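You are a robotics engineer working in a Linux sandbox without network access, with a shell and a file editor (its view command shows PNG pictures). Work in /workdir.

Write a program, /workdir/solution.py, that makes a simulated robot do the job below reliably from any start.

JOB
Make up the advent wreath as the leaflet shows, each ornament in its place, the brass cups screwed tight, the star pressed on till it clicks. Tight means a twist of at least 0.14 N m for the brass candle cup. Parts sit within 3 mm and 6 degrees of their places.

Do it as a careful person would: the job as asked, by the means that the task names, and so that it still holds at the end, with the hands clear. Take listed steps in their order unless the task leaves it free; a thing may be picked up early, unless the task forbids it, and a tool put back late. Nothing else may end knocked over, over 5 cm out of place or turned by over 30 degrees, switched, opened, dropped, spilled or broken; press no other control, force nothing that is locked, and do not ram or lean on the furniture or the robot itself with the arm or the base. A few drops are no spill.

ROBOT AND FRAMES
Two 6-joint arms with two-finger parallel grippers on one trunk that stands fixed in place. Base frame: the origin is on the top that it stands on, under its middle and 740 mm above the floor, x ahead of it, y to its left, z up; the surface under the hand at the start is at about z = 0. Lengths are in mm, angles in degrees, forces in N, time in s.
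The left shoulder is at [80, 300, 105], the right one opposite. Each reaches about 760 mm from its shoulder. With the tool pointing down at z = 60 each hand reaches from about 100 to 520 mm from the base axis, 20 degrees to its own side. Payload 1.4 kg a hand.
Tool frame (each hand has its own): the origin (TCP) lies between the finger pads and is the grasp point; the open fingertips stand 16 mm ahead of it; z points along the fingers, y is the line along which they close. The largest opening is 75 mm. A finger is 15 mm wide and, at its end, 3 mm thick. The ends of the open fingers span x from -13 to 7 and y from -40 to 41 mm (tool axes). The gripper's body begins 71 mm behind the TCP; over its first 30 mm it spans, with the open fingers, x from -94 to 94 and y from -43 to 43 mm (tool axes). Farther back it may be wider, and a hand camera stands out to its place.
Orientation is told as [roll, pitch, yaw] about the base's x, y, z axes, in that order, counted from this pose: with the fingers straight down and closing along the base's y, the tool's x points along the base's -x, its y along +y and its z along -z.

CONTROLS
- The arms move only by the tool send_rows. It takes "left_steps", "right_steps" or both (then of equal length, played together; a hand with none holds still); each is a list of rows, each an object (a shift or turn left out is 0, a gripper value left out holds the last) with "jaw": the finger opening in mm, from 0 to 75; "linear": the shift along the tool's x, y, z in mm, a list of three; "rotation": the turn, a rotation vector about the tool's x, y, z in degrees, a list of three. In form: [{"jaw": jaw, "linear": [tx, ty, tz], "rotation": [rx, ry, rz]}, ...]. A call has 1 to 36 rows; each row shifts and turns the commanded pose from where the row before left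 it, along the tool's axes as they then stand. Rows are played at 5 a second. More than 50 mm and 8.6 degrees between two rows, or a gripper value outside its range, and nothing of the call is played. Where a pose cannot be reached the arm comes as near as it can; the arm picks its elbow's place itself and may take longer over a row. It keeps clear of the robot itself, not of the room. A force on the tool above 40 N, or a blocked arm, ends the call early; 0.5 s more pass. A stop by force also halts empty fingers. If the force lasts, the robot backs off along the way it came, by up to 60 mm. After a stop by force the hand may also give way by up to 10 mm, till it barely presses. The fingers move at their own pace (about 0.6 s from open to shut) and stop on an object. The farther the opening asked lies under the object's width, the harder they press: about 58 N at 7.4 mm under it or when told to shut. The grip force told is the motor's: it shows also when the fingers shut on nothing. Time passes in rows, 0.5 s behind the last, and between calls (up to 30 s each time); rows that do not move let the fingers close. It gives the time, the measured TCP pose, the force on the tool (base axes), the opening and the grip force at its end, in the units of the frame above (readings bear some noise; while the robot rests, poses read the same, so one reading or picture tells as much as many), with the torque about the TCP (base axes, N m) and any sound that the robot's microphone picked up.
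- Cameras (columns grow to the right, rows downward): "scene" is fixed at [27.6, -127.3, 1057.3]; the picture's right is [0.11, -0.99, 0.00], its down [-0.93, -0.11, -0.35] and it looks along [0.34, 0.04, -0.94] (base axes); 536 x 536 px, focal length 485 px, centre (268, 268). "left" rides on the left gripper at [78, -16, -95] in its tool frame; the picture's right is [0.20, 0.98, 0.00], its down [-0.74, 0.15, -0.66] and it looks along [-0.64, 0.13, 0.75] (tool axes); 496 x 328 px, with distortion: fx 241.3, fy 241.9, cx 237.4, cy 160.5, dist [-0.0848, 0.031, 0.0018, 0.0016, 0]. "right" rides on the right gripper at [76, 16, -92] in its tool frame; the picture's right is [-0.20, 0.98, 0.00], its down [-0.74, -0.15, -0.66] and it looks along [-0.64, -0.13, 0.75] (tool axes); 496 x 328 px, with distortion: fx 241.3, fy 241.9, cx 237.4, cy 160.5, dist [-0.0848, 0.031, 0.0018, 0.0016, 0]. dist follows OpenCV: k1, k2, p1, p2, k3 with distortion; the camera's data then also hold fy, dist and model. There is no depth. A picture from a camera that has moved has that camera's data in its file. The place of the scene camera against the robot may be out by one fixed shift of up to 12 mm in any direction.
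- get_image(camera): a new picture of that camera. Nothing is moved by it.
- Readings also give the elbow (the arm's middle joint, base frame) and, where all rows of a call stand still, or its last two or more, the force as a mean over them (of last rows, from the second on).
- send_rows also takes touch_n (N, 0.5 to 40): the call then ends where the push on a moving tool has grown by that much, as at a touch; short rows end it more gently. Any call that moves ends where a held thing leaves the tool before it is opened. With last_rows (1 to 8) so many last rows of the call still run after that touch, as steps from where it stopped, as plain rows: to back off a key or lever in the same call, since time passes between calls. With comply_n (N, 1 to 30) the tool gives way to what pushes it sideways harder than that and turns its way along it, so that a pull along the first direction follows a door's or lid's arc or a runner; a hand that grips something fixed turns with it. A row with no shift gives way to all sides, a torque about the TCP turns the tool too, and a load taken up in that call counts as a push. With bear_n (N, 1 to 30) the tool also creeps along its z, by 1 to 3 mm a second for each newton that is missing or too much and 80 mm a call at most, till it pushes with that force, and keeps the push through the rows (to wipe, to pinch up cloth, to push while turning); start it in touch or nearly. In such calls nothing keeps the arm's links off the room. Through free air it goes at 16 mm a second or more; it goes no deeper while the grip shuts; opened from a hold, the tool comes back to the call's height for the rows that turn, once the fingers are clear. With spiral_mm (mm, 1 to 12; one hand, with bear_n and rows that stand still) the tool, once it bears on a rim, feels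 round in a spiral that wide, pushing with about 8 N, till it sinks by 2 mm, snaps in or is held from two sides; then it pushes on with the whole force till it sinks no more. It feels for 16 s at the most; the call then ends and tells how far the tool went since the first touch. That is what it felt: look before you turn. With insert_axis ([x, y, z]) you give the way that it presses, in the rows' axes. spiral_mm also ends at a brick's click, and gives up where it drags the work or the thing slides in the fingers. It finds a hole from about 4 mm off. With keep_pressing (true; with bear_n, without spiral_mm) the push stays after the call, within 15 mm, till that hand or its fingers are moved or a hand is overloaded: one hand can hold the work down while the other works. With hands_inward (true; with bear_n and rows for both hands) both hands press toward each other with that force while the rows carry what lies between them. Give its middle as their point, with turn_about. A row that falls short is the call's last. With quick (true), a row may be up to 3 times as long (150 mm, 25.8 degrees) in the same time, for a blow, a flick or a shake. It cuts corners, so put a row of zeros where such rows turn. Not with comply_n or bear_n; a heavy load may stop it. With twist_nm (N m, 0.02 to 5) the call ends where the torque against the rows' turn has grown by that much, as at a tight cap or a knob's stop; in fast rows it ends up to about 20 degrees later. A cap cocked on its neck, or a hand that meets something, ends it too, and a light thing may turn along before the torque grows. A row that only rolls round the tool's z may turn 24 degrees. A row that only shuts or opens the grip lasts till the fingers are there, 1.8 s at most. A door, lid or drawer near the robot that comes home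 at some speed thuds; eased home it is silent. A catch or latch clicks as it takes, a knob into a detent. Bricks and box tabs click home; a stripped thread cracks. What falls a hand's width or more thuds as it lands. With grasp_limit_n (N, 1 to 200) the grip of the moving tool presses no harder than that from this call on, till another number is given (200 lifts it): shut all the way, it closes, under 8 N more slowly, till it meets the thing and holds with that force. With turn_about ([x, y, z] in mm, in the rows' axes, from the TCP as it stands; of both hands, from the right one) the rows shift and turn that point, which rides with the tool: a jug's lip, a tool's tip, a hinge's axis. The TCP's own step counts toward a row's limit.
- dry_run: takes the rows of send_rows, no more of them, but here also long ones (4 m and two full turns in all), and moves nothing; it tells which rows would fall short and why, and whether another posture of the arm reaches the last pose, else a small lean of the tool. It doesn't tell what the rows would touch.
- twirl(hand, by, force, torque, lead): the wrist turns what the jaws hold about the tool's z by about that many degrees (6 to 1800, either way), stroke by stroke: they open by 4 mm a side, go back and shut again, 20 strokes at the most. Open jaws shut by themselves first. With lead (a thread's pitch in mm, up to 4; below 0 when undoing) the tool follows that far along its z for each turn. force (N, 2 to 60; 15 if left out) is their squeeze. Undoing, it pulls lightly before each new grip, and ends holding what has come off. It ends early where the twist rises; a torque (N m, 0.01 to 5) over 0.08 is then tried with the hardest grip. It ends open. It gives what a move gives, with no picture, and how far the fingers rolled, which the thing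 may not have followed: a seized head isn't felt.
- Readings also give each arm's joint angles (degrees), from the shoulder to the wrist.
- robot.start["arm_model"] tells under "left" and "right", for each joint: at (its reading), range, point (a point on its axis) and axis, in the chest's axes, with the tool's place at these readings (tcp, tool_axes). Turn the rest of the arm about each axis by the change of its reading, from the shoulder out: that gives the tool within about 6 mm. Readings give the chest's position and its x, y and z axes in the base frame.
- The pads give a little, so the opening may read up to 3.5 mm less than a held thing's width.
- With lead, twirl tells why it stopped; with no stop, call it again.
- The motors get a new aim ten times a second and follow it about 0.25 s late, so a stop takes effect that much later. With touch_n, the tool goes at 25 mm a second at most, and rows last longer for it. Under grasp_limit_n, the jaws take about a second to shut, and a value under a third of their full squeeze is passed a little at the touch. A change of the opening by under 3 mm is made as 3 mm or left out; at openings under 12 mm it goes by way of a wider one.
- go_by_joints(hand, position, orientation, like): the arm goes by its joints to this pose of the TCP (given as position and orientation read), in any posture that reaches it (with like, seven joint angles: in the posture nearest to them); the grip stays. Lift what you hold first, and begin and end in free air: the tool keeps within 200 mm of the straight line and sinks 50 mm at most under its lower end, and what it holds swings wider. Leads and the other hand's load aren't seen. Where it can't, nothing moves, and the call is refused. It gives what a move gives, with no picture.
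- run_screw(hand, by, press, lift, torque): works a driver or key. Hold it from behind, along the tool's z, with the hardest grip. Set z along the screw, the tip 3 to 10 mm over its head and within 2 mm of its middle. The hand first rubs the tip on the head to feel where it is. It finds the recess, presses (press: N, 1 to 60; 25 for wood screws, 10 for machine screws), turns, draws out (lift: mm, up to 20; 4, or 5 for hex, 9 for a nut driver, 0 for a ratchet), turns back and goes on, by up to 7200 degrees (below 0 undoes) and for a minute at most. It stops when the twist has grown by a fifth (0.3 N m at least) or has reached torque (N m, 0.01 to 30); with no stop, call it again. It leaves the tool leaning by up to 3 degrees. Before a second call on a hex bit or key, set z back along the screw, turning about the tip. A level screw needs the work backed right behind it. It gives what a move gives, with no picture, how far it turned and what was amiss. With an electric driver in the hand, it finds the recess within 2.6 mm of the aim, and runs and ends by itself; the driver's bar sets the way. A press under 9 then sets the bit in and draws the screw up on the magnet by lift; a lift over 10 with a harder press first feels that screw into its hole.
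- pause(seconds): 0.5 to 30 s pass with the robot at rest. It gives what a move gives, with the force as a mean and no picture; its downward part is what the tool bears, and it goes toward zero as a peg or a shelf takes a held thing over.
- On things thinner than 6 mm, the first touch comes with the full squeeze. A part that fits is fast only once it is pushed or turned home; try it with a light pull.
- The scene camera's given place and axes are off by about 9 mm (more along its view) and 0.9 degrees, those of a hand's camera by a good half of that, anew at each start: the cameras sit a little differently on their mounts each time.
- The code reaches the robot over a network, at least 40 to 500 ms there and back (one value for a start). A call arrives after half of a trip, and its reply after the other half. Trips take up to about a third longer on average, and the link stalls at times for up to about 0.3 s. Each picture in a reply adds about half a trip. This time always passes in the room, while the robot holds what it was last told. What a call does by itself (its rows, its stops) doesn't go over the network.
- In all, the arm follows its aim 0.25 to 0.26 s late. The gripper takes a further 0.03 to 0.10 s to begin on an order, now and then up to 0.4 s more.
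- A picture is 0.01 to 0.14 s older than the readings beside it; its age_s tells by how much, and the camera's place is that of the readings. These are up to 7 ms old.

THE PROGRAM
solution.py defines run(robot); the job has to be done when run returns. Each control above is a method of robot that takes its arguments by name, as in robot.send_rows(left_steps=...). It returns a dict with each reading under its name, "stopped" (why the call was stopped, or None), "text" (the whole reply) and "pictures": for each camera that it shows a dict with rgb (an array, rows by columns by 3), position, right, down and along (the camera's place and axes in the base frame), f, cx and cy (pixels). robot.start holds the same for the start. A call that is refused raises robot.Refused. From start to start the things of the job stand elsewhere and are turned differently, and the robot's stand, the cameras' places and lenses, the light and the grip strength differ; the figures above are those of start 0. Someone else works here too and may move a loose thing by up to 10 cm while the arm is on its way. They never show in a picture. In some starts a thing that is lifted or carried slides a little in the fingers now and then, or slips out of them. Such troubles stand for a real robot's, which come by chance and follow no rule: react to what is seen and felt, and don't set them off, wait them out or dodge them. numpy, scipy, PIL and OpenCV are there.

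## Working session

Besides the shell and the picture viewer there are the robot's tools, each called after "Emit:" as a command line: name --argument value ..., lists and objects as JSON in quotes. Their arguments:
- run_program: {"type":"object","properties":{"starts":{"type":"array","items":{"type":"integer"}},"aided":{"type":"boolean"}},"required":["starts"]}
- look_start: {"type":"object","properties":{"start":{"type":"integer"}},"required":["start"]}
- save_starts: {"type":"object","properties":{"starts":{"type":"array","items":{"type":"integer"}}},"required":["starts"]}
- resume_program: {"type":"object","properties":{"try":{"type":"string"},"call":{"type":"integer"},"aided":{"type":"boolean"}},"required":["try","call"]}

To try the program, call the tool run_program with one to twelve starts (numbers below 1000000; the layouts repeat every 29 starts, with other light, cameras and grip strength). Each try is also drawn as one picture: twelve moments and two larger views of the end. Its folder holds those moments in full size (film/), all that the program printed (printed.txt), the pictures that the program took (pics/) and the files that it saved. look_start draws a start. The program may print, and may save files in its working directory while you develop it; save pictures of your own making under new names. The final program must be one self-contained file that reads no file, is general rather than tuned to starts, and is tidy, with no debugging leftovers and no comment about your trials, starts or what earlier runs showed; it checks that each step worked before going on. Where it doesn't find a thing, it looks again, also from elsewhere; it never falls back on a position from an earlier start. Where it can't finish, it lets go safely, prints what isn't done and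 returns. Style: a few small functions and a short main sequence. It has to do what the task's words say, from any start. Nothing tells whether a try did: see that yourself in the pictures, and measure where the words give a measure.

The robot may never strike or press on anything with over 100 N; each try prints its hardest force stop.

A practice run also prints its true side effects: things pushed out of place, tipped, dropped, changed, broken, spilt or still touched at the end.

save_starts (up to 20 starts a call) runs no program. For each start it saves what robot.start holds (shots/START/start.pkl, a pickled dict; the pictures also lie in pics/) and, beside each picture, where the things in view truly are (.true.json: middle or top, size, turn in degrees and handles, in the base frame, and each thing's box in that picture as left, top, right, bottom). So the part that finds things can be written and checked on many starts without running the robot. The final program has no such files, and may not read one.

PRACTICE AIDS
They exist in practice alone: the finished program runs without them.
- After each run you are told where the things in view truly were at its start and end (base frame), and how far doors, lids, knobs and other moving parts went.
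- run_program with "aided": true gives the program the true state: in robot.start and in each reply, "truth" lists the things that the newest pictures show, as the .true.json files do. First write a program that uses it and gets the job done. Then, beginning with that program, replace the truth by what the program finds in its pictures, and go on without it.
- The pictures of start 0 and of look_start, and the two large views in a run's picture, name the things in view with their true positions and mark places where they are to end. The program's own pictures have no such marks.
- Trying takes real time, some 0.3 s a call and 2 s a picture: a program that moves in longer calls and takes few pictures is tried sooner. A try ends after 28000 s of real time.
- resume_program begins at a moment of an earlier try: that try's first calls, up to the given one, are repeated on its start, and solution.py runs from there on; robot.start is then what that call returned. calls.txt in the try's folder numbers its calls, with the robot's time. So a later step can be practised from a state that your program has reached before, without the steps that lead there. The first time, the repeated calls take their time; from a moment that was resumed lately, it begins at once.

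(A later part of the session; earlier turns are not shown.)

View /workdir/view/a.png

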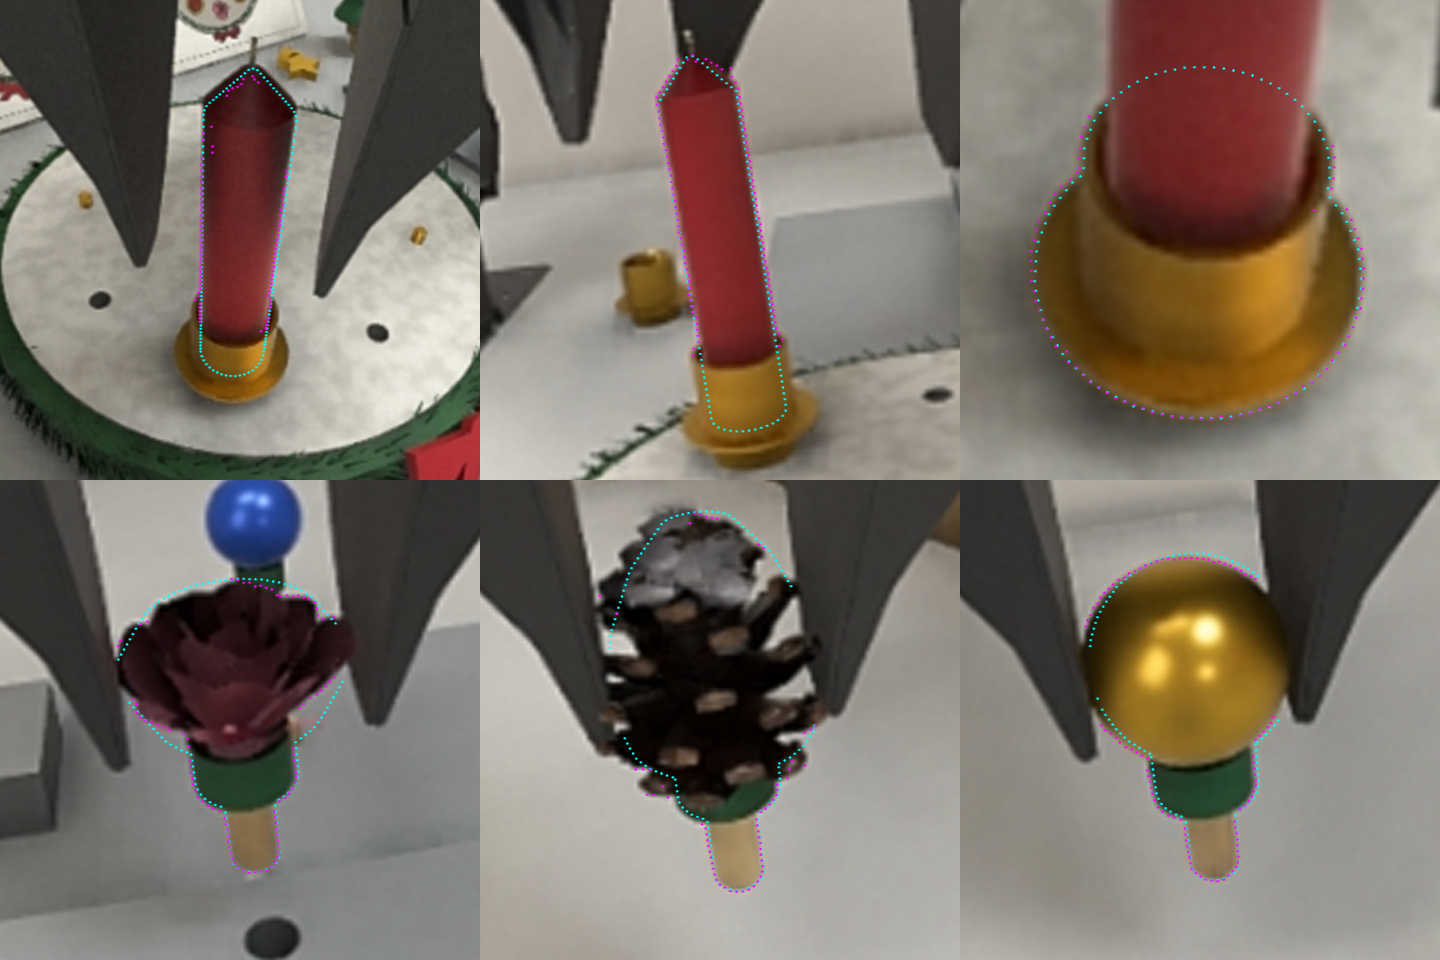

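```bash
cd /workdir; ls; ls src dev runs | head -100; wc -l src/*.py dev/*.py; cat src/a_geometry.py src/b_arm.py
```

```text
dev
pics
runs
shots
solution.py
src
start0
view
dev:
V_005_start10.pkl
V_005_start21.pkl
V_005_start4.pkl
__pycache__
an0.py
armlib.py
cal0.py
cal1.py
cal2.py
cal3.py
cal4.py
cal5.py
cal6.py
col0.py
cr1.py
crops.py
edge0.py
exp.py
fing0.py
fit0.py
fr0.py
gam0.py
hm0.py
hook.py
jt0.py
jt1.py
jt2.py
kin.py
mont.py
obs.pkl
offline.py
pics.py
shp.py
shp2.py
stiff.py
t1.py
t2.py
t3.py
t4.py
tile.py
tips0.py

runs:
002_start1
004_start0
005_start10
005_start21
005_start4
006_start1
006_start21
006_start23
007_start21
008_start33
008_start50
009_start50
010_start21
011_start21
012_start21
013_start21
014_start21
015_start21
016_start21
017_start21
018_start21
019_start21
020_start21
021_start21
022_start21
023_start21
024_start21
025_start21

src:
__pycache__
a_geometry.py
b_arm.py
c_wreath.py
d_shapes.py
e_plan.py
  176 src/a_geometry.py
  155 src/b_arm.py
  113 src/c_wreath.py
  170 src/d_shapes.py
  180 src/e_plan.py
   12 dev/an0.py
   38 dev/armlib.py
   71 dev/cal0.py
   41 dev/cal1.py
   25 dev/cal2.py
   35 dev/cal3.py
   39 dev/cal4.py
   16 dev/cal5.py
   13 dev/cal6.py
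   16 dev/col0.py
    9 dev/cr1.py
   26 dev/crops.py
   11 dev/edge0.py
  132 dev/exp.py
   21 dev/fing0.py
   27 dev/fit0.py
   21 dev/fr0.py
   11 dev/gam0.py
   13 dev/hm0.py
   39 dev/hook.py
   19 dev/jt0.py
    7 dev/jt1.py
   13 dev/jt2.py
   34 dev/kin.py
   13 dev/mont.py
   13 dev/offline.py
    3 dev/pics.py
   52 dev/shp.py
   17 dev/shp2.py
   20 dev/stiff.py
   15 dev/t1.py
   13 dev/t2.py
    3 dev/t3.py
   15 dev/t4.py
   14 dev/tile.py
   23 dev/tips0.py
 1684 total
"""Makes up the advent wreath of the leaflet: cups, fir and star, picks, candles.

Lengths are in mm and angles in degrees. A pose is a pair (position, rotation matrix).
"""
import itertools

import cv2
import numpy as np
from scipy import ndimage
from scipy.optimize import least_squares
from scipy.sparse.csgraph import dijkstra
from scipy.spatial.transform import Rotation

UP = np.array([0., 0., 1.])


class Trouble(Exception):
    """A step did not work out; the caller may look again and retry."""


# ---------------------------------------------------------------- geometry

def unit(v):
    v = np.asarray(v, float)
    return v / np.maximum(np.linalg.norm(v, axis=-1, keepdims=True), 1e-9)


def norm(v):
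    return np.linalg.norm(v, axis=-1)


def spin(axis, degrees):
    """Rotation about the x, y or z axis (0, 1, 2); an array of angles gives a stack."""
    a = np.radians(degrees)
    i, j = (axis + 1) % 3, (axis + 2) % 3
    R = np.zeros(np.shape(a) + (3, 3))
    R[..., axis, axis] = 1
    R[..., i, i] = R[..., j, j] = np.cos(a)
    R[..., j, i] = np.sin(a)
    R[..., i, j] = -np.sin(a)
    return R


def turn(vector):
    return cv2.Rodrigues(np.radians(np.asarray(vector, float)))[0]


def turn_of(R):
    return Rotation.from_matrix(R).as_rotvec(degrees=True)


def angle(a, b):
    return np.degrees(np.arccos(np.clip(unit(a) @ unit(b), -1, 1)))


def bearing(v):
    return np.degrees(np.arctan2(v[..., 1], v[..., 0]))


def wrap(degrees, period=360):
    return (degrees + period / 2) % period - period / 2


def swing(a, b):
    """The smallest rotation that takes direction a to direction b."""
    return turn(unit(np.cross(a, b) + [1e-12, 0, 0]) * angle(a, b))


def compose(a, b):
    return a[0] + (a[1] @ np.asarray(b[0])[..., None])[..., 0], a[1] @ b[1]


def inverse(a):
    return -a[1].T @ a[0], a[1].T


def shifted(pose, by):
    return pose[0] + by, pose[1]


def blend(a, b, share):
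    return a[0] + (b[0] - a[0]) * share, a[1] @ turn(turn_of(a[1].T @ b[1]) * share)


def tool_axes(yaw, lean=0., side=0.):
    """Fingers down, leaning forward (away from the hand's camera) by lean."""
    return spin(2, yaw) @ spin(1, -lean) @ spin(0, side) @ np.diag([-1., 1., -1.])


# ---------------------------------------------------------------- kinematics

JOINT_LOW = np.array([-120., -80., 25., -88., -88., -118.])
JOINT_HIGH = np.array([120., 110., 170., 88., 88., 118.])
WRIST_TO_TCP = np.array([44., 0., 166.3])


def links(root, q):
    """Elbow, wrist hinge, wrist centre and tool pose for joint angles q (or a stack of them)."""
    q = np.asarray(q, float)
    R = spin(2, q[..., 0])
    shoulder = root + R @ [20., 0., 0.]
    R = R @ spin(1, q[..., 1])
    elbow = shoulder + R @ [0., 0., 264.]
    R = R @ spin(1, q[..., 2])
    hinge = elbow + R @ [-60., 0., 245.]
    R = R @ spin(1, q[..., 3])
    wrist = hinge + R @ [0., 0., 74.]
    R = R @ spin(0, q[..., 4]) @ spin(2, q[..., 5])
    return elbow, hinge, wrist, (wrist + R @ WRIST_TO_TCP, R)


def forward(root, q):
    return links(root, q)[3]


def backward(root, pose):
    """Joint angles for a tool pose (or a stack); beyond reach the elbow comes out straighter than it can be."""
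    w = pose[0] - pose[1] @ WRIST_TO_TCP - root
    yaw = bearing(w)
    M = spin(2, -yaw) @ pose[1]
    side = -np.degrees(np.arcsin(np.clip(M[..., 1, 2], -1, 1)))
    pitch = (np.degrees(np.arctan2(M[..., 0, 2], M[..., 2, 2])) + 30) % 360 - 30
    roll = bearing((spin(0, -side) @ spin(1, -pitch) @ M)[..., 0])
    out = norm(w[..., :2]) - 20 - 74 * np.sin(np.radians(pitch))
    high = w[..., 2] - 74 * np.cos(np.radians(pitch))
    upper, fore = 264., np.hypot(60, 245)
    bend = np.arccos(np.clip((out ** 2 + high ** 2 - upper ** 2 - fore ** 2) / (2 * upper * fore), -1, 1))
    shoulder = np.degrees(np.arctan2(out, high) - np.arctan2(fore * np.sin(bend), upper + fore * np.cos(bend)))
    elbow = np.degrees(bend + np.arctan2(60, 245))
    return np.stack([yaw, shoulder, elbow, pitch - shoulder - elbow, side, roll], -1)


def joint_room(q):
    return np.minimum(q - JOINT_LOW, JOINT_HIGH - q).min(axis=-1)


# ---------------------------------------------------------------- pictures

class View:
    """A hand camera's picture with the camera's pose."""

    def __init__(self, picture, pose):
        self.rgb = np.asarray(picture["rgb"])
        self.pose = pose
        self.focal = np.array([picture["f"], picture.get("fy", picture["f"])])
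        self.middle = np.array([picture["cx"], picture["cy"]]) - 0.5
        self.dist = np.array(picture.get("dist", np.zeros(5)), float)

    def project(self, points, pose=None):
        eye, R = pose or self.pose
        local = (points - eye[..., None, :]) @ R if eye.ndim > 1 else (points - eye) @ R
        depth = np.maximum(local[..., 2], 1e-3)
        x, y = np.clip(local[..., 0] / depth, -2, 2), np.clip(local[..., 1] / depth, -2, 2)
        k1, k2, p1, p2, _ = self.dist
        r2 = x * x + y * y
        k = 1 + r2 * (k1 + r2 * k2)
        bent = [x * k + 2 * p1 * x * y + p2 * (r2 + 2 * x * x), y * k + p1 * (r2 + 2 * y * y) + 2 * p2 * x * y]
        return np.stack(bent, -1) * self.focal + self.middle

    def rays(self, pixels):
        flat = (np.asarray(pixels, float) - self.middle) / self.focal
        flat = cv2.undistortPoints(flat.reshape(-1, 1, 2), np.eye(3), self.dist).reshape(-1, 2)
        return unit(np.c_[flat, np.ones(len(flat))]) @ self.pose[1].T

    def on_level(self, pixels, z):
        rays = self.rays(pixels)
        return self.pose[0] + rays * ((z - self.pose[0][2]) / np.minimum(rays[:, 2], -1e-3))[:, None]

    def shows(self, pixels, margin=0):
        size = np.array(self.rgb.shape[1::-1])
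        return np.all((pixels >= margin) & (pixels <= size - 1 - margin), axis=-1)

    def sees(self, pixels, margin=0):
        """Which pixels lie in the picture and are not covered by the gripper."""
        column, row = np.moveaxis(np.clip(pixels.round().astype(int), 0, np.array(self.rgb.shape[1::-1]) - 1), -1, 0)
        return self.shows(pixels, margin) & (self.covered[row, column] == 0)
from a_geometry import *
# ---------------------------------------------------------------- the arms

DEAD_BAND = np.array([0.21, 0.48, 0.50, 0.35, 0.36, 0.31])   # command minus reading in a moving joint
BACKLASH = np.array([0.14, 0., 0., 0., 0.06, 0.06])          # reading minus true angle in a moving joint
HOME = np.array([0., -12., 88., 76., 0., 0.])
FINGER = np.array([(16.5, -3, 3), (-1, -16, 5), (-13, -25.5, 7.5), (-49, -55, 23), (-71, -76, 24)])   # z, front x, thickness


def nominal_mount(sign):
    along = unit([-0.643, 0.133 * sign, 0.754])
    right = unit(np.cross([0, 0, 1], along)) * -1
    return np.array([78., -16. * sign, -94.7]), np.c_[right, np.cross(along, right), along]


def hand_mask(view, mount, jaw):
    """Where the gripper covers its own camera's picture."""
    pieces = [list(itertools.product((-94, 8), (-50, 50), (-63, -90)))]
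    pieces += [[(x, side * (jaw / 2 + y), z) for z, front, thick in ends for x in (front, 6.5) for y in (0, thick)]
               for side in (-1, 1) for ends in zip(FINGER, FINGER[1:])]
    mask = np.zeros(view.rgb.shape[:2], np.uint8)
    for corners in pieces:
        cv2.fillConvexPoly(mask, cv2.convexHull(view.project(np.array(corners), mount).round().astype(np.int32)), 1)
    return cv2.dilate(mask, np.ones((3, 3)))


class Arm:
    """One arm, moved in true poses: its readings are corrected by calibrated joint offsets and root."""

    def __init__(self, robot, side):
        self.robot, self.side = robot, side
        self.sign = 1 if side == "left" else -1
        self.root = self.read_root = np.array([60., 300. * self.sign, 105.])
        self.offsets = np.zeros(6)
        self.sag = np.zeros(6)
        self.lag = np.zeros(6)
        self.mount = nominal_mount(self.sign)
        self.held = None
        self.read_q = None
        self.take(robot.start)
        self.command = forward(self.read_root, self.read_q)

    def take(self, reply):
        roll, pitch, yaw = reply[self.side + "_orientation"]
        pose = np.array(reply[self.side + "_position"], float), tool_axes(yaw, -pitch, roll)
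        q = backward(self.read_root, pose)
        if self.read_q is not None:
            self.lag = np.clip(self.lag + q - self.read_q, -BACKLASH, BACKLASH)
        self.read_q = q
        self.width = reply[self.side + "_grip_width"]
        self.reply = reply

    @property
    def q(self):
        return self.read_q - self.lag + self.offsets

    @property
    def pose(self):
        return forward(self.root, self.q)

    def joints(self, pose):
        return backward(self.root, pose)

    def room(self, q):
        """Degrees left to the nearest joint limit."""
        return np.minimum(joint_room(q - self.offsets), joint_room(q) + 2)

    def send(self, rows, **options):
        """Plays rows and keeps track of the commanded pose. Tells whether they ran to their end."""
        try:
            self.take(self.robot.send_rows(**{self.side + "_steps": rows}, **options))
        except self.robot.Refused as refusal:
            raise Trouble(f"the {self.side} arm refused: {refusal}")
        whole = not (self.reply["stopped"] or "out of reach" in self.reply["text"])
        for row in rows:
            self.command = compose(self.command, (row.get("linear", np.zeros(3)), turn(row.get("rotation", [0, 0, 0]))))
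        if not whole or "bear_n" in options or "comply_n" in options:
            self.command = forward(self.read_root, self.read_q)
        return whole

    def rows(self, commands):
        """Rows that take the command through these joint angles, rounded as the robot rounds them."""
        rows, command = [], self.command
        for pose in zip(*forward(self.read_root, np.array(commands))):
            shift, rotation = compose(inverse(command), pose)
            rows.append({"linear": shift.round(1).tolist(), "rotation": turn_of(rotation).round(2).tolist()})
            command = compose(command, (rows[-1]["linear"], turn(rows[-1]["rotation"])))
        return rows

    def follow(self, path, jaw=None, still=0, free=True, **options):
        """Runs through true joint angles, leading each joint by its friction's dead band."""
        path = np.vstack([self.q, path])
        slack, lag, commands = backward(self.read_root, self.command) - self.sag - self.read_q, self.lag, []
        for before, q in zip(path, path[1:]):
            slack = np.clip(slack + 4 * (q - before), -DEAD_BAND, DEAD_BAND)
            lag = np.clip(lag + 2 * (q - before), -BACKLASH, BACKLASH)
            commands.append(q - self.offsets + lag + slack + self.sag)
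        commands += commands[-1:] * still
        for first in range(0, len(commands), 36):
            rows = self.rows(commands[first:first + 36])
            if jaw is not None:
                rows[0]["jaw"] = float(jaw)
            if not self.send(rows, **options):
                return False
        if free:
            self.sag += 0.25 * np.clip(path[-1] - self.q, -1.5, 1.5)
        return True

    def line(self, goal, step=20., start=None):
        """Joint angles along the straight way to a pose."""
        start = start or self.pose
        count = int(np.ceil(max(norm(goal[0] - start[0]) / step, norm(turn_of(start[1].T @ goal[1])) / 6, 1)))
        return np.array([self.joints(blend(start, goal, i / count)) for i in range(1, count + 1)])

    def sweep(self, start, goal):
        """Joint angles along the even way between two postures, in steps that fit a row."""
        for count in itertools.count(1):
            path = np.linspace(start, goal, count + 1)
            places, turns = forward(self.root, path)
            cosine = (np.einsum("nij,nij->n", turns[1:], turns[:-1]) - 1) / 2
            if norm(np.diff(places, axis=0)).max() < 32 and cosine.min() > np.cos(np.radians(6.5)):
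                return path[1:]

    def run_up(self, goal, rise=8.):
        """Joint angles that go up and come down to a pose with every joint sliding: small steps only stick."""
        q = self.joints(goal)
        start = self.joints(shifted(goal, rise * UP)) + [0.4, 0, 0, 0, 0.6, 0.6]
        return np.vstack([self.sweep(self.q, start), np.linspace(start, q, 4)])

    def settle(self, goal, within=1., tries=3):
        for _ in range(tries):
            if norm((goal[0] - self.pose[0]) * [1, 1, 0.6]) < within:
                break
            self.follow(self.run_up(goal))

    def move(self, goal, step=20., within=None, **options):
        """Moves straight; with within, corrects until the tool is that near."""
        path = self.line(goal, step)
        if self.room(path[-1]) < 0.5:
            raise Trouble(f"the {self.side} arm cannot reach there")
        arrived = self.follow(path, **options)
        if arrived and within:
            self.settle(goal, within)
        return arrived

    def set_jaw(self, width, force=None):
        options = {"grasp_limit_n": force} if force else {}
        self.send([{"jaw": float(width)}, {}], **options)

    def look(self):
        picture = self.robot.get_image(camera=self.side)["pictures"][self.side]
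        view = View(picture, compose(self.pose, self.mount))
        view.arm, view.joints, view.covered = self, self.read_q - self.lag, hand_mask(view, self.mount, self.width)
        view.width = self.width  #DEV
        return view
```

```bash
cd /workdir; cat src/c_wreath.py src/d_shapes.py
```

```text
from b_arm import *
# ---------------------------------------------------------------- the wreath as a landmark

WREATH_TOP, WREATH_RADIUS, PITCH_RADIUS, STUD_HEIGHT = 35., 116., 74., 6.
IS_STUD = np.array([0, 1, 0, 1, 0, 1, 0, 1, 0])
SEATS = np.vstack([spin(2, 45. * np.arange(8)) @ [PITCH_RADIUS, 0, 0], [0, 0, 0]])   # 0 is opposite the bow
MARKS = SEATS + np.outer(IS_STUD, UP) * STUD_HEIGHT / 2
FINGERTIPS = np.array([[4.3, -39., 15.1], [4.3, 39., 15.1]])   # apexes of the open fingers in the pictures


def wreath_pose(x, y, yaw):
    return np.array([x, y, WREATH_TOP]), spin(2, yaw)


def find_marks(rgb):
    """Small dark holes and brass studs on a bright ground, as rows of column, row, is-stud."""
    blue = cv2.GaussianBlur(rgb[..., 2].astype(np.float32), (0, 0), 0.6)
    ground = cv2.morphologyEx(blue, cv2.MORPH_CLOSE, cv2.getStructuringElement(cv2.MORPH_ELLIPSE, (35, 35)))
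    count, labels, stats, _ = cv2.connectedComponentsWithStats((blue < 0.6 * ground).astype(np.uint8))
    marks = []
    for i in range(1, count):
        x, y, w, h, area = stats[i]
        inside = min(x, y, rgb.shape[1] - x - w, rgb.shape[0] - y - h) >= 4
        if not (inside and 6 <= area <= 900 and area > 0.5 * w * h and max(w, h) < 4.5 * min(w, h)):
            continue
        box = np.s_[y - 4:y + h + 4, x - 4:x + w + 4]
        spot = labels[box] == i
        near = ndimage.binary_dilation(spot, iterations=2)
        ring = ndimage.binary_dilation(spot, iterations=4) & ~near
        dim, bright = np.percentile(blue[box][ring], [5, 50])
        if dim < 0.75 * bright or bright < 70:
            continue
        weight = np.clip((0.9 * bright - blue[box]) / max(0.9 * bright - np.median(blue[box][spot]), 1), 0, 1) * near
        weight[ndimage.binary_erosion(ndimage.binary_fill_holes(spot))] = 1
        row, column = ndimage.center_of_mass(weight + 1e-6 * spot)
        tint = rgb[box][spot].mean(0) / rgb[box][ring].mean(0)
        marks.append((column + x - 4, row + y - 4, tint[0] > 1.6 * tint[2]))
    return np.array(marks, float).reshape(-1, 3)


def match_marks(view, yaw):
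    """Finds the pattern of holes and studs anywhere in a view. Gives its rough pose, or None."""
    marks = find_marks(view.rgb)
    points = view.on_level(marks[:, :2], WREATH_TOP + 1) if len(marks) else np.zeros((0, 3))
    near = norm(points - view.pose[0]) < 600
    marks, seen = marks[near], points[near, 0] + 1j * points[near, 1]
    model = (MARKS[:, 0] + 1j * MARKS[:, 1]) * np.exp(1j * np.radians(yaw))
    best, found = 4.4, None
    for i, j in itertools.combinations(range(len(seen)), 2):
        for a, b in itertools.product(*(np.flatnonzero(IS_STUD == marks[k, 2]) for k in (i, j))):
            factor = (model[a] - model[b]) / (seen[i] - seen[j])
            if not (0.7 < abs(factor) < 1.4 and abs(np.angle(factor, deg=True)) <= 45):
                continue
            miss = abs(((seen - seen[i]) * factor + model[a])[:, None] - model) + 100 * (marks[:, 2:] != IS_STUD)
            score = np.maximum(0, 1 - (miss.min(0) / 14) ** 2).sum()
            if score > best:
                ids = np.flatnonzero(miss.min(0) < 14)
                middle = seen[i] - model[a] / factor
                best, found = score, (middle.real, middle.imag, yaw - np.angle(factor, deg=True))
                view.marks = ids, marks[miss.argmin(0)[ids], :2]
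    return found


def find_fingertips(views):
    """Pixels of the two open fingertips, from the dark shape that all views share."""
    grey = np.percentile([cv2.cvtColor(v.rgb, cv2.COLOR_RGB2GRAY) for v in views], 80, axis=0).astype(np.float32)
    view, mount = views[0], views[0].arm.mount
    pixels = view.project(FINGERTIPS, mount)
    tips = []
    for (u, v), ahead in zip(pixels.astype(int), unit(view.project(FINGERTIPS + UP, mount) - pixels)):
        patch = cv2.resize(grey[v - 32:v + 40, u - 36:u + 36], None, fx=4, fy=4, interpolation=cv2.INTER_CUBIC)
        labels, _ = ndimage.label(patch < np.percentile(patch, [4, 70]).mean())
        finger = np.argwhere(labels == np.bincount(labels[-1], minlength=2)[1:].argmax() + 1)[:, ::-1]
        finger = (finger + 0.5) / 4 - 0.5 + [u - 36, v - 32]
        tips.append(finger[finger @ ahead > (finger @ ahead).max() - 3].mean(0))
    return np.array(tips)


def calibrate(arms, views, guess, tips=None):
    """Fits the arms' joint offsets, camera mounts and roots, and the wreath, to the marks seen. Gives x, y, yaw."""
    def model(arm, own):
        place, axes = nominal_mount(arm.sign)
        return own[:6], (place + own[6:9], turn(own[9:12]) @ axes), arm.read_root + own[12:]

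    def misses(x):
        wreath = wreath_pose(*x[:3])
        marks = MARKS @ wreath[1].T + wreath[0]
        owns, play = x[3:3 + 15 * len(arms)].reshape(-1, 15), x[3 + 15 * len(arms):].reshape(-1, 3)
        out = [play.ravel() / 0.6, (owns / [2, 1, 1, 4, 4, 4, 6, 6, 6, 0.4, 0.4, 0.4, 9, 7, 5]).ravel()]
        for arm, own in zip(arms, owns):
            offsets, mount, root = model(arm, own)
            for view, shift in zip(views, play):
                if view.arm is arm:
                    camera = shifted(compose(forward(root, view.joints + offsets), mount), shift)
                    out.append((view.project(marks[view.marks[0]], camera) - view.marks[1]).ravel() / 0.25)
            if tips:
                out.append((views[0].project(FINGERTIPS, mount) - tips[arm]).ravel() / 0.5)
        return np.concatenate(out)

    x = least_squares(misses, np.r_[guess, np.zeros(15 * len(arms) + 3 * len(views))], method="lm").x
    x = least_squares(misses, x, loss="soft_l1", f_scale=2, x_scale="jac", max_nfev=10).x
    for arm, own in zip(arms, x[3:3 + 15 * len(arms)].reshape(-1, 15)):
        arm.offsets, arm.mount, arm.root = model(arm, own)
    for view in views:
        view.pose = compose(forward(view.arm.root, view.joints + view.arm.offsets), view.arm.mount)
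    calibrate.rms = np.sqrt(np.mean(misses(x) ** 2))  #DEV
    return x[:3]


def viewing_pose(arm, target, yaw, lean, side, distance):
    """The tool pose that shows a point in the part of the picture clear of the fingers."""
    axes = tool_axes(yaw, lean, side)
    return target - axes @ (unit([-0.42, 0.1 * arm.sign, 0.9]) * distance + arm.mount[0]), axes
from c_wreath import *
# ---------------------------------------------------------------- shapes and colours of the parts


def lathe(*rings):
    """Corner points of a convex body of revolution, from (height, radius) pairs."""
    around = spin(2, np.arange(0, 360, 15.))[:, :, 0]
    return np.vstack([around * radius + height * UP for height, radius in rings])


def ball(height, radius):
    return lathe(*[(height + radius * np.sin(a), radius * np.cos(a)) for a in np.radians(np.arange(-90, 91, 15))])


def star_points(height, outer, inner, half):
    """The five arms of the star, which stands in the x-z plane."""
    outline = [spin(1, 36. * k) @ (UP * (inner if k % 2 else outer)) + height * UP for k in range(10)]
    arms = [[outline[k - 1], outline[k], outline[k + 1], outline[(k + 5) % 10]] for k in range(0, 10, 2)]
    return [np.vstack([np.array(arm) + [0, y, 0] for y in (-half, half)]) for arm in arms]


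STEM = [("wood", lathe((0, 3), (1, 4), (17.6, 4)), 0), ("green", lathe((17.6, 8), (25.6, 8)), 0)]
# Each part is a list of convex pieces: colour, corner points above the part's foot, roughness.
SHAPES = {
    "cup": [("gold", lathe((0, 12), (9, 12)), 0), ("gold", lathe((9, 19), (10.2, 19)), 0),
            ("gold", lathe((10.2, 13.5), (29.7, 13.3), (30, 13)), 0)],
    "candle": [("red", lathe((0, 10.5), (84, 10.5), (93, 1)), 0)],
    "fir": [("wood", lathe((0, 4.5), (1, 5.5), (17.6, 5.5)), 0), ("wood", lathe((17.6, 10.7), (28, 10.7)), 0),
            ("green", lathe((28.2, 22), (30.2, 23), (48, 12.6)), 0), ("green", lathe((48, 17.8), (50, 17.8), (67.5, 9.9)), 0),
            ("green", lathe((67.5, 12.8), (69.5, 12.8), (87.3, 6.9)), 0), ("green", lathe((87.3, 7.9), (106, 6.5)), 0),
            ("wood", lathe((106, 2.5), (113, 2.5), (114, 1.5)), 0)],
    "star": [("gold", lathe((0, 7), (10, 7)), 0)] + [("gold", arm, 0) for arm in star_points(18, 18, 8.5, 4)],
    "blue": STEM + [("blue", ball(41, 15), 0)],
    "gold": STEM + [("gold", ball(41, 15), 0)],
    "cone": STEM + [("cone", lathe((24, 8), (29, 14), (37, 16), (46, 14), (55, 10), (61, 5)), 1.5)],
    "rose": STEM + [("pink", lathe((26, 7), (31, 13), (39, 17), (45, 13), (48, 6)), 2)],
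}


def colour_masks(view):
    """Where each of the parts' colours shows in a view."""
    if not hasattr(view, "masks"):
        rgb = view.rgb.astype(np.float32)
        high, low = rgb.max(2), rgb.min(2)
        greys = rgb[(high - low < 0.22 * high) & (high > 90) & (high < 250)]
        view.balanced = rgb * 0.6 / (np.median(greys, axis=0) if len(greys) else 150)
        hue, sat, val = cv2.split(cv2.cvtColor(cv2.GaussianBlur(view.balanced, (0, 0), 0.6), cv2.COLOR_RGB2HSV))
        hue = wrap(hue - 120) + 120
        warm = (hue > 17) & (hue < 58)
        glare = warm & (val > 0.88) & (sat > 0.2)
        view.masks = {
            "gold": warm & (sat > 0.52) & (val > 0.07) | glare,
            "wood": warm & (sat > 0.2) & (sat < 0.62) & (val > 0.2),
            "red": (hue > -10) & (hue < 8) & (sat > 0.4) & (val > 0.2),
            "pink": (hue > -35) & (hue < -4) & (sat > 0.22) & (sat < 0.62) & (val > 0.1),
            "blue": (hue > 205) & (hue < 245) & (sat > 0.42) & (val > 0.15),
            "green": (hue > 95) & (hue < 170) & (sat > 0.25) & (val > 0.06),
            "cone": (hue > -5) & (hue < 40) & (sat > 0.25) & (val < 0.3) | (val < 0.075),
        }
    return view.masks


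def hulls(view, shape, pose):
    """For each piece the corner points of its outline: in the part's frame and in the picture."""
    out = []
    for _, points, _ in shape:
        pixels = view.project(points @ pose[1].T + pose[0])
        corners = cv2.convexHull(pixels.astype(np.float32), returnPoints=False)[:, 0]
        out.append((points[corners], pixels[corners]))
    return out


def outward(pixels):
    sides = np.roll(pixels, -1, axis=0) - pixels
    return unit(np.c_[sides[:, 1], -sides[:, 0]]), norm(sides)


def outline(view, shape, pose):
    """Evenly spread points of a part's silhouette: piece, point, pixel and outward normal."""
    pieces = hulls(view, shape, pose)
    sides = [outward(pixels) for _, pixels in pieces]
    for i, ((points, pixels), (normals, lengths)) in enumerate(zip(pieces, sides)):
        ends = np.cumsum(lengths)
        along = np.linspace(0, ends[-1], int(np.clip(ends[-1] / 1.5, 8, 150)), endpoint=False)
        side = np.minimum(np.searchsorted(ends, along, side="right"), len(ends) - 1)
        share = (1 - (ends[side] - along) / np.maximum(lengths[side], 1e-6))[:, None]
        spots = points[side] * (1 - share) + np.roll(points, -1, axis=0)[side] * share
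        at = view.project(spots @ pose[1].T + pose[0])
        free = view.sees(at, 4)
        for j, ((_, other), (other_normals, _)) in enumerate(zip(pieces, sides)):
            if j != i:
                free &= ((at + normals[side]) @ other_normals.T - (other * other_normals).sum(1)).max(1) > 0.5
        yield i, spots[free], at[free], normals[side][free]


def sample(image, pixels):
    pixels = pixels.astype(np.float32)
    return cv2.remap(image, pixels[..., 0], pixels[..., 1], cv2.INTER_LINEAR, borderMode=cv2.BORDER_REPLICATE)


def find_edges(view, colour, pixels, normals, reach):
    """How far along each normal the colour ends, to a fraction of a pixel; NaN where it is not seen to."""
    masks = colour_masks(view)
    steps = np.arange(-reach - 2, reach + 2.1, 1.)
    inside = sample(masks[colour].astype(np.float32), pixels[:, None] + normals[:, None] * steps[:, None]) > 0.5
    ends = inside[:, :-3] & inside[:, 1:-2] & ~inside[:, 2:-1] & ~inside[:, 3:]
    places = steps[1:-2] + 0.5
    shift = places[np.where(ends, abs(places), 99).argmin(1)]
    across = np.arange(-2.75, 3, 0.5)
    line = pixels[:, None] + normals[:, None] * (shift[:, None] + across)[..., None]
    colours = sample(view.balanced, line) ** 2.2
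    contrast = colours[:, :2].mean(1) - colours[:, -2:].mean(1)
    share = np.einsum("nkc,nc->nk", colours - colours[:, -2:].mean(1, keepdims=True), contrast)
    share = np.clip((share / np.maximum(norm(contrast) ** 2, 1e-6)[:, None] - 0.5) * 1.6 + 0.5, 0, 1)
    good = ends.any(1) & (norm(contrast) > 0.015) & view.sees(line[:, 2:-2], 1).all(1)
    return np.where(good, shift + share.sum(1) * 0.5 - 2.75, np.nan)


def edge_points(view, shape, pose, reach):
    """Silhouette points with the edges found near them: points, pixels, normals, spreads in pixels."""
    found = [np.zeros((0, 8))]
    scale = view.focal[0] / norm(pose[0] - view.pose[0])
    for i, points, pixels, normals in outline(view, shape, pose):
        colour, _, rough = shape[i]
        if len(points):
            shift = find_edges(view, colour, pixels, normals, max(reach, int(2 * rough * scale)))
            spread = np.full(len(points), 0.7 + 3 * rough * scale)
            found.append(np.c_[points, pixels + normals * shift[:, None], normals, spread][~np.isnan(shift)])
    found = np.vstack(found)
    return found[:, :3], found[:, 3:5], found[:, 5:7], found[:, 7]


def refine(misses, pose, rounds=3):
    """Gauss-Newton on a pose; misses(pose) gives the residuals."""
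    def moved(step):
        return pose[0] + step[:3], turn(step[3:]) @ pose[1]

    for _ in range(rounds):
        now = misses(pose)
        slopes = np.stack([(misses(moved(step)) - now) / 0.01 for step in np.eye(6) * 0.01], 1)
        pose = moved(-np.linalg.solve(slopes.T @ slopes + 1e-3 * np.eye(6), slopes.T @ now))
    return pose


def fit_part(views, shape, pose, prior, reaches=(12, 8, 5, 3, 2, 2)):
    """Moves a part's pose until its silhouette lies on the edges in the views."""
    for reach in reaches:
        edges = [(view, *edge_points(view, shape, pose, reach)) for view in views]

        def gaps(at):
            return [((view.project(points @ at[1].T + at[0]) - pixels) * normals).sum(1)
                    for view, points, pixels, normals, _ in edges]

        for _ in range(2):
            weights = [min(1, 3 / reach) / np.hypot(edge[4], gap * 2 / reach) for edge, gap in zip(edges, gaps(pose))]
            pose = refine(lambda at: np.concatenate([*map(without_bloom, gaps(at), weights), prior(at)]), pose, 1)
    return pose


def without_bloom(gaps, weights, bloom=0.25):
    """Weighted gaps, less the share that an outline seen a little too fat or thin accounts for."""
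    total = weights @ weights + 1e-9
    return weights * (gaps - (1 - 1 / np.sqrt(1 + total * bloom ** 2)) * (weights ** 2 @ gaps) / total)


def near_pose(pose, shift, tilt, twist=30.):
    """A prior that holds a pose near this one; shift may differ by axis."""
    def prior(at):
        return np.r_[(at[0] - pose[0]) / shift, turn_of(pose[1].T @ at[1]) / [tilt, tilt, twist]]
    return prior
```

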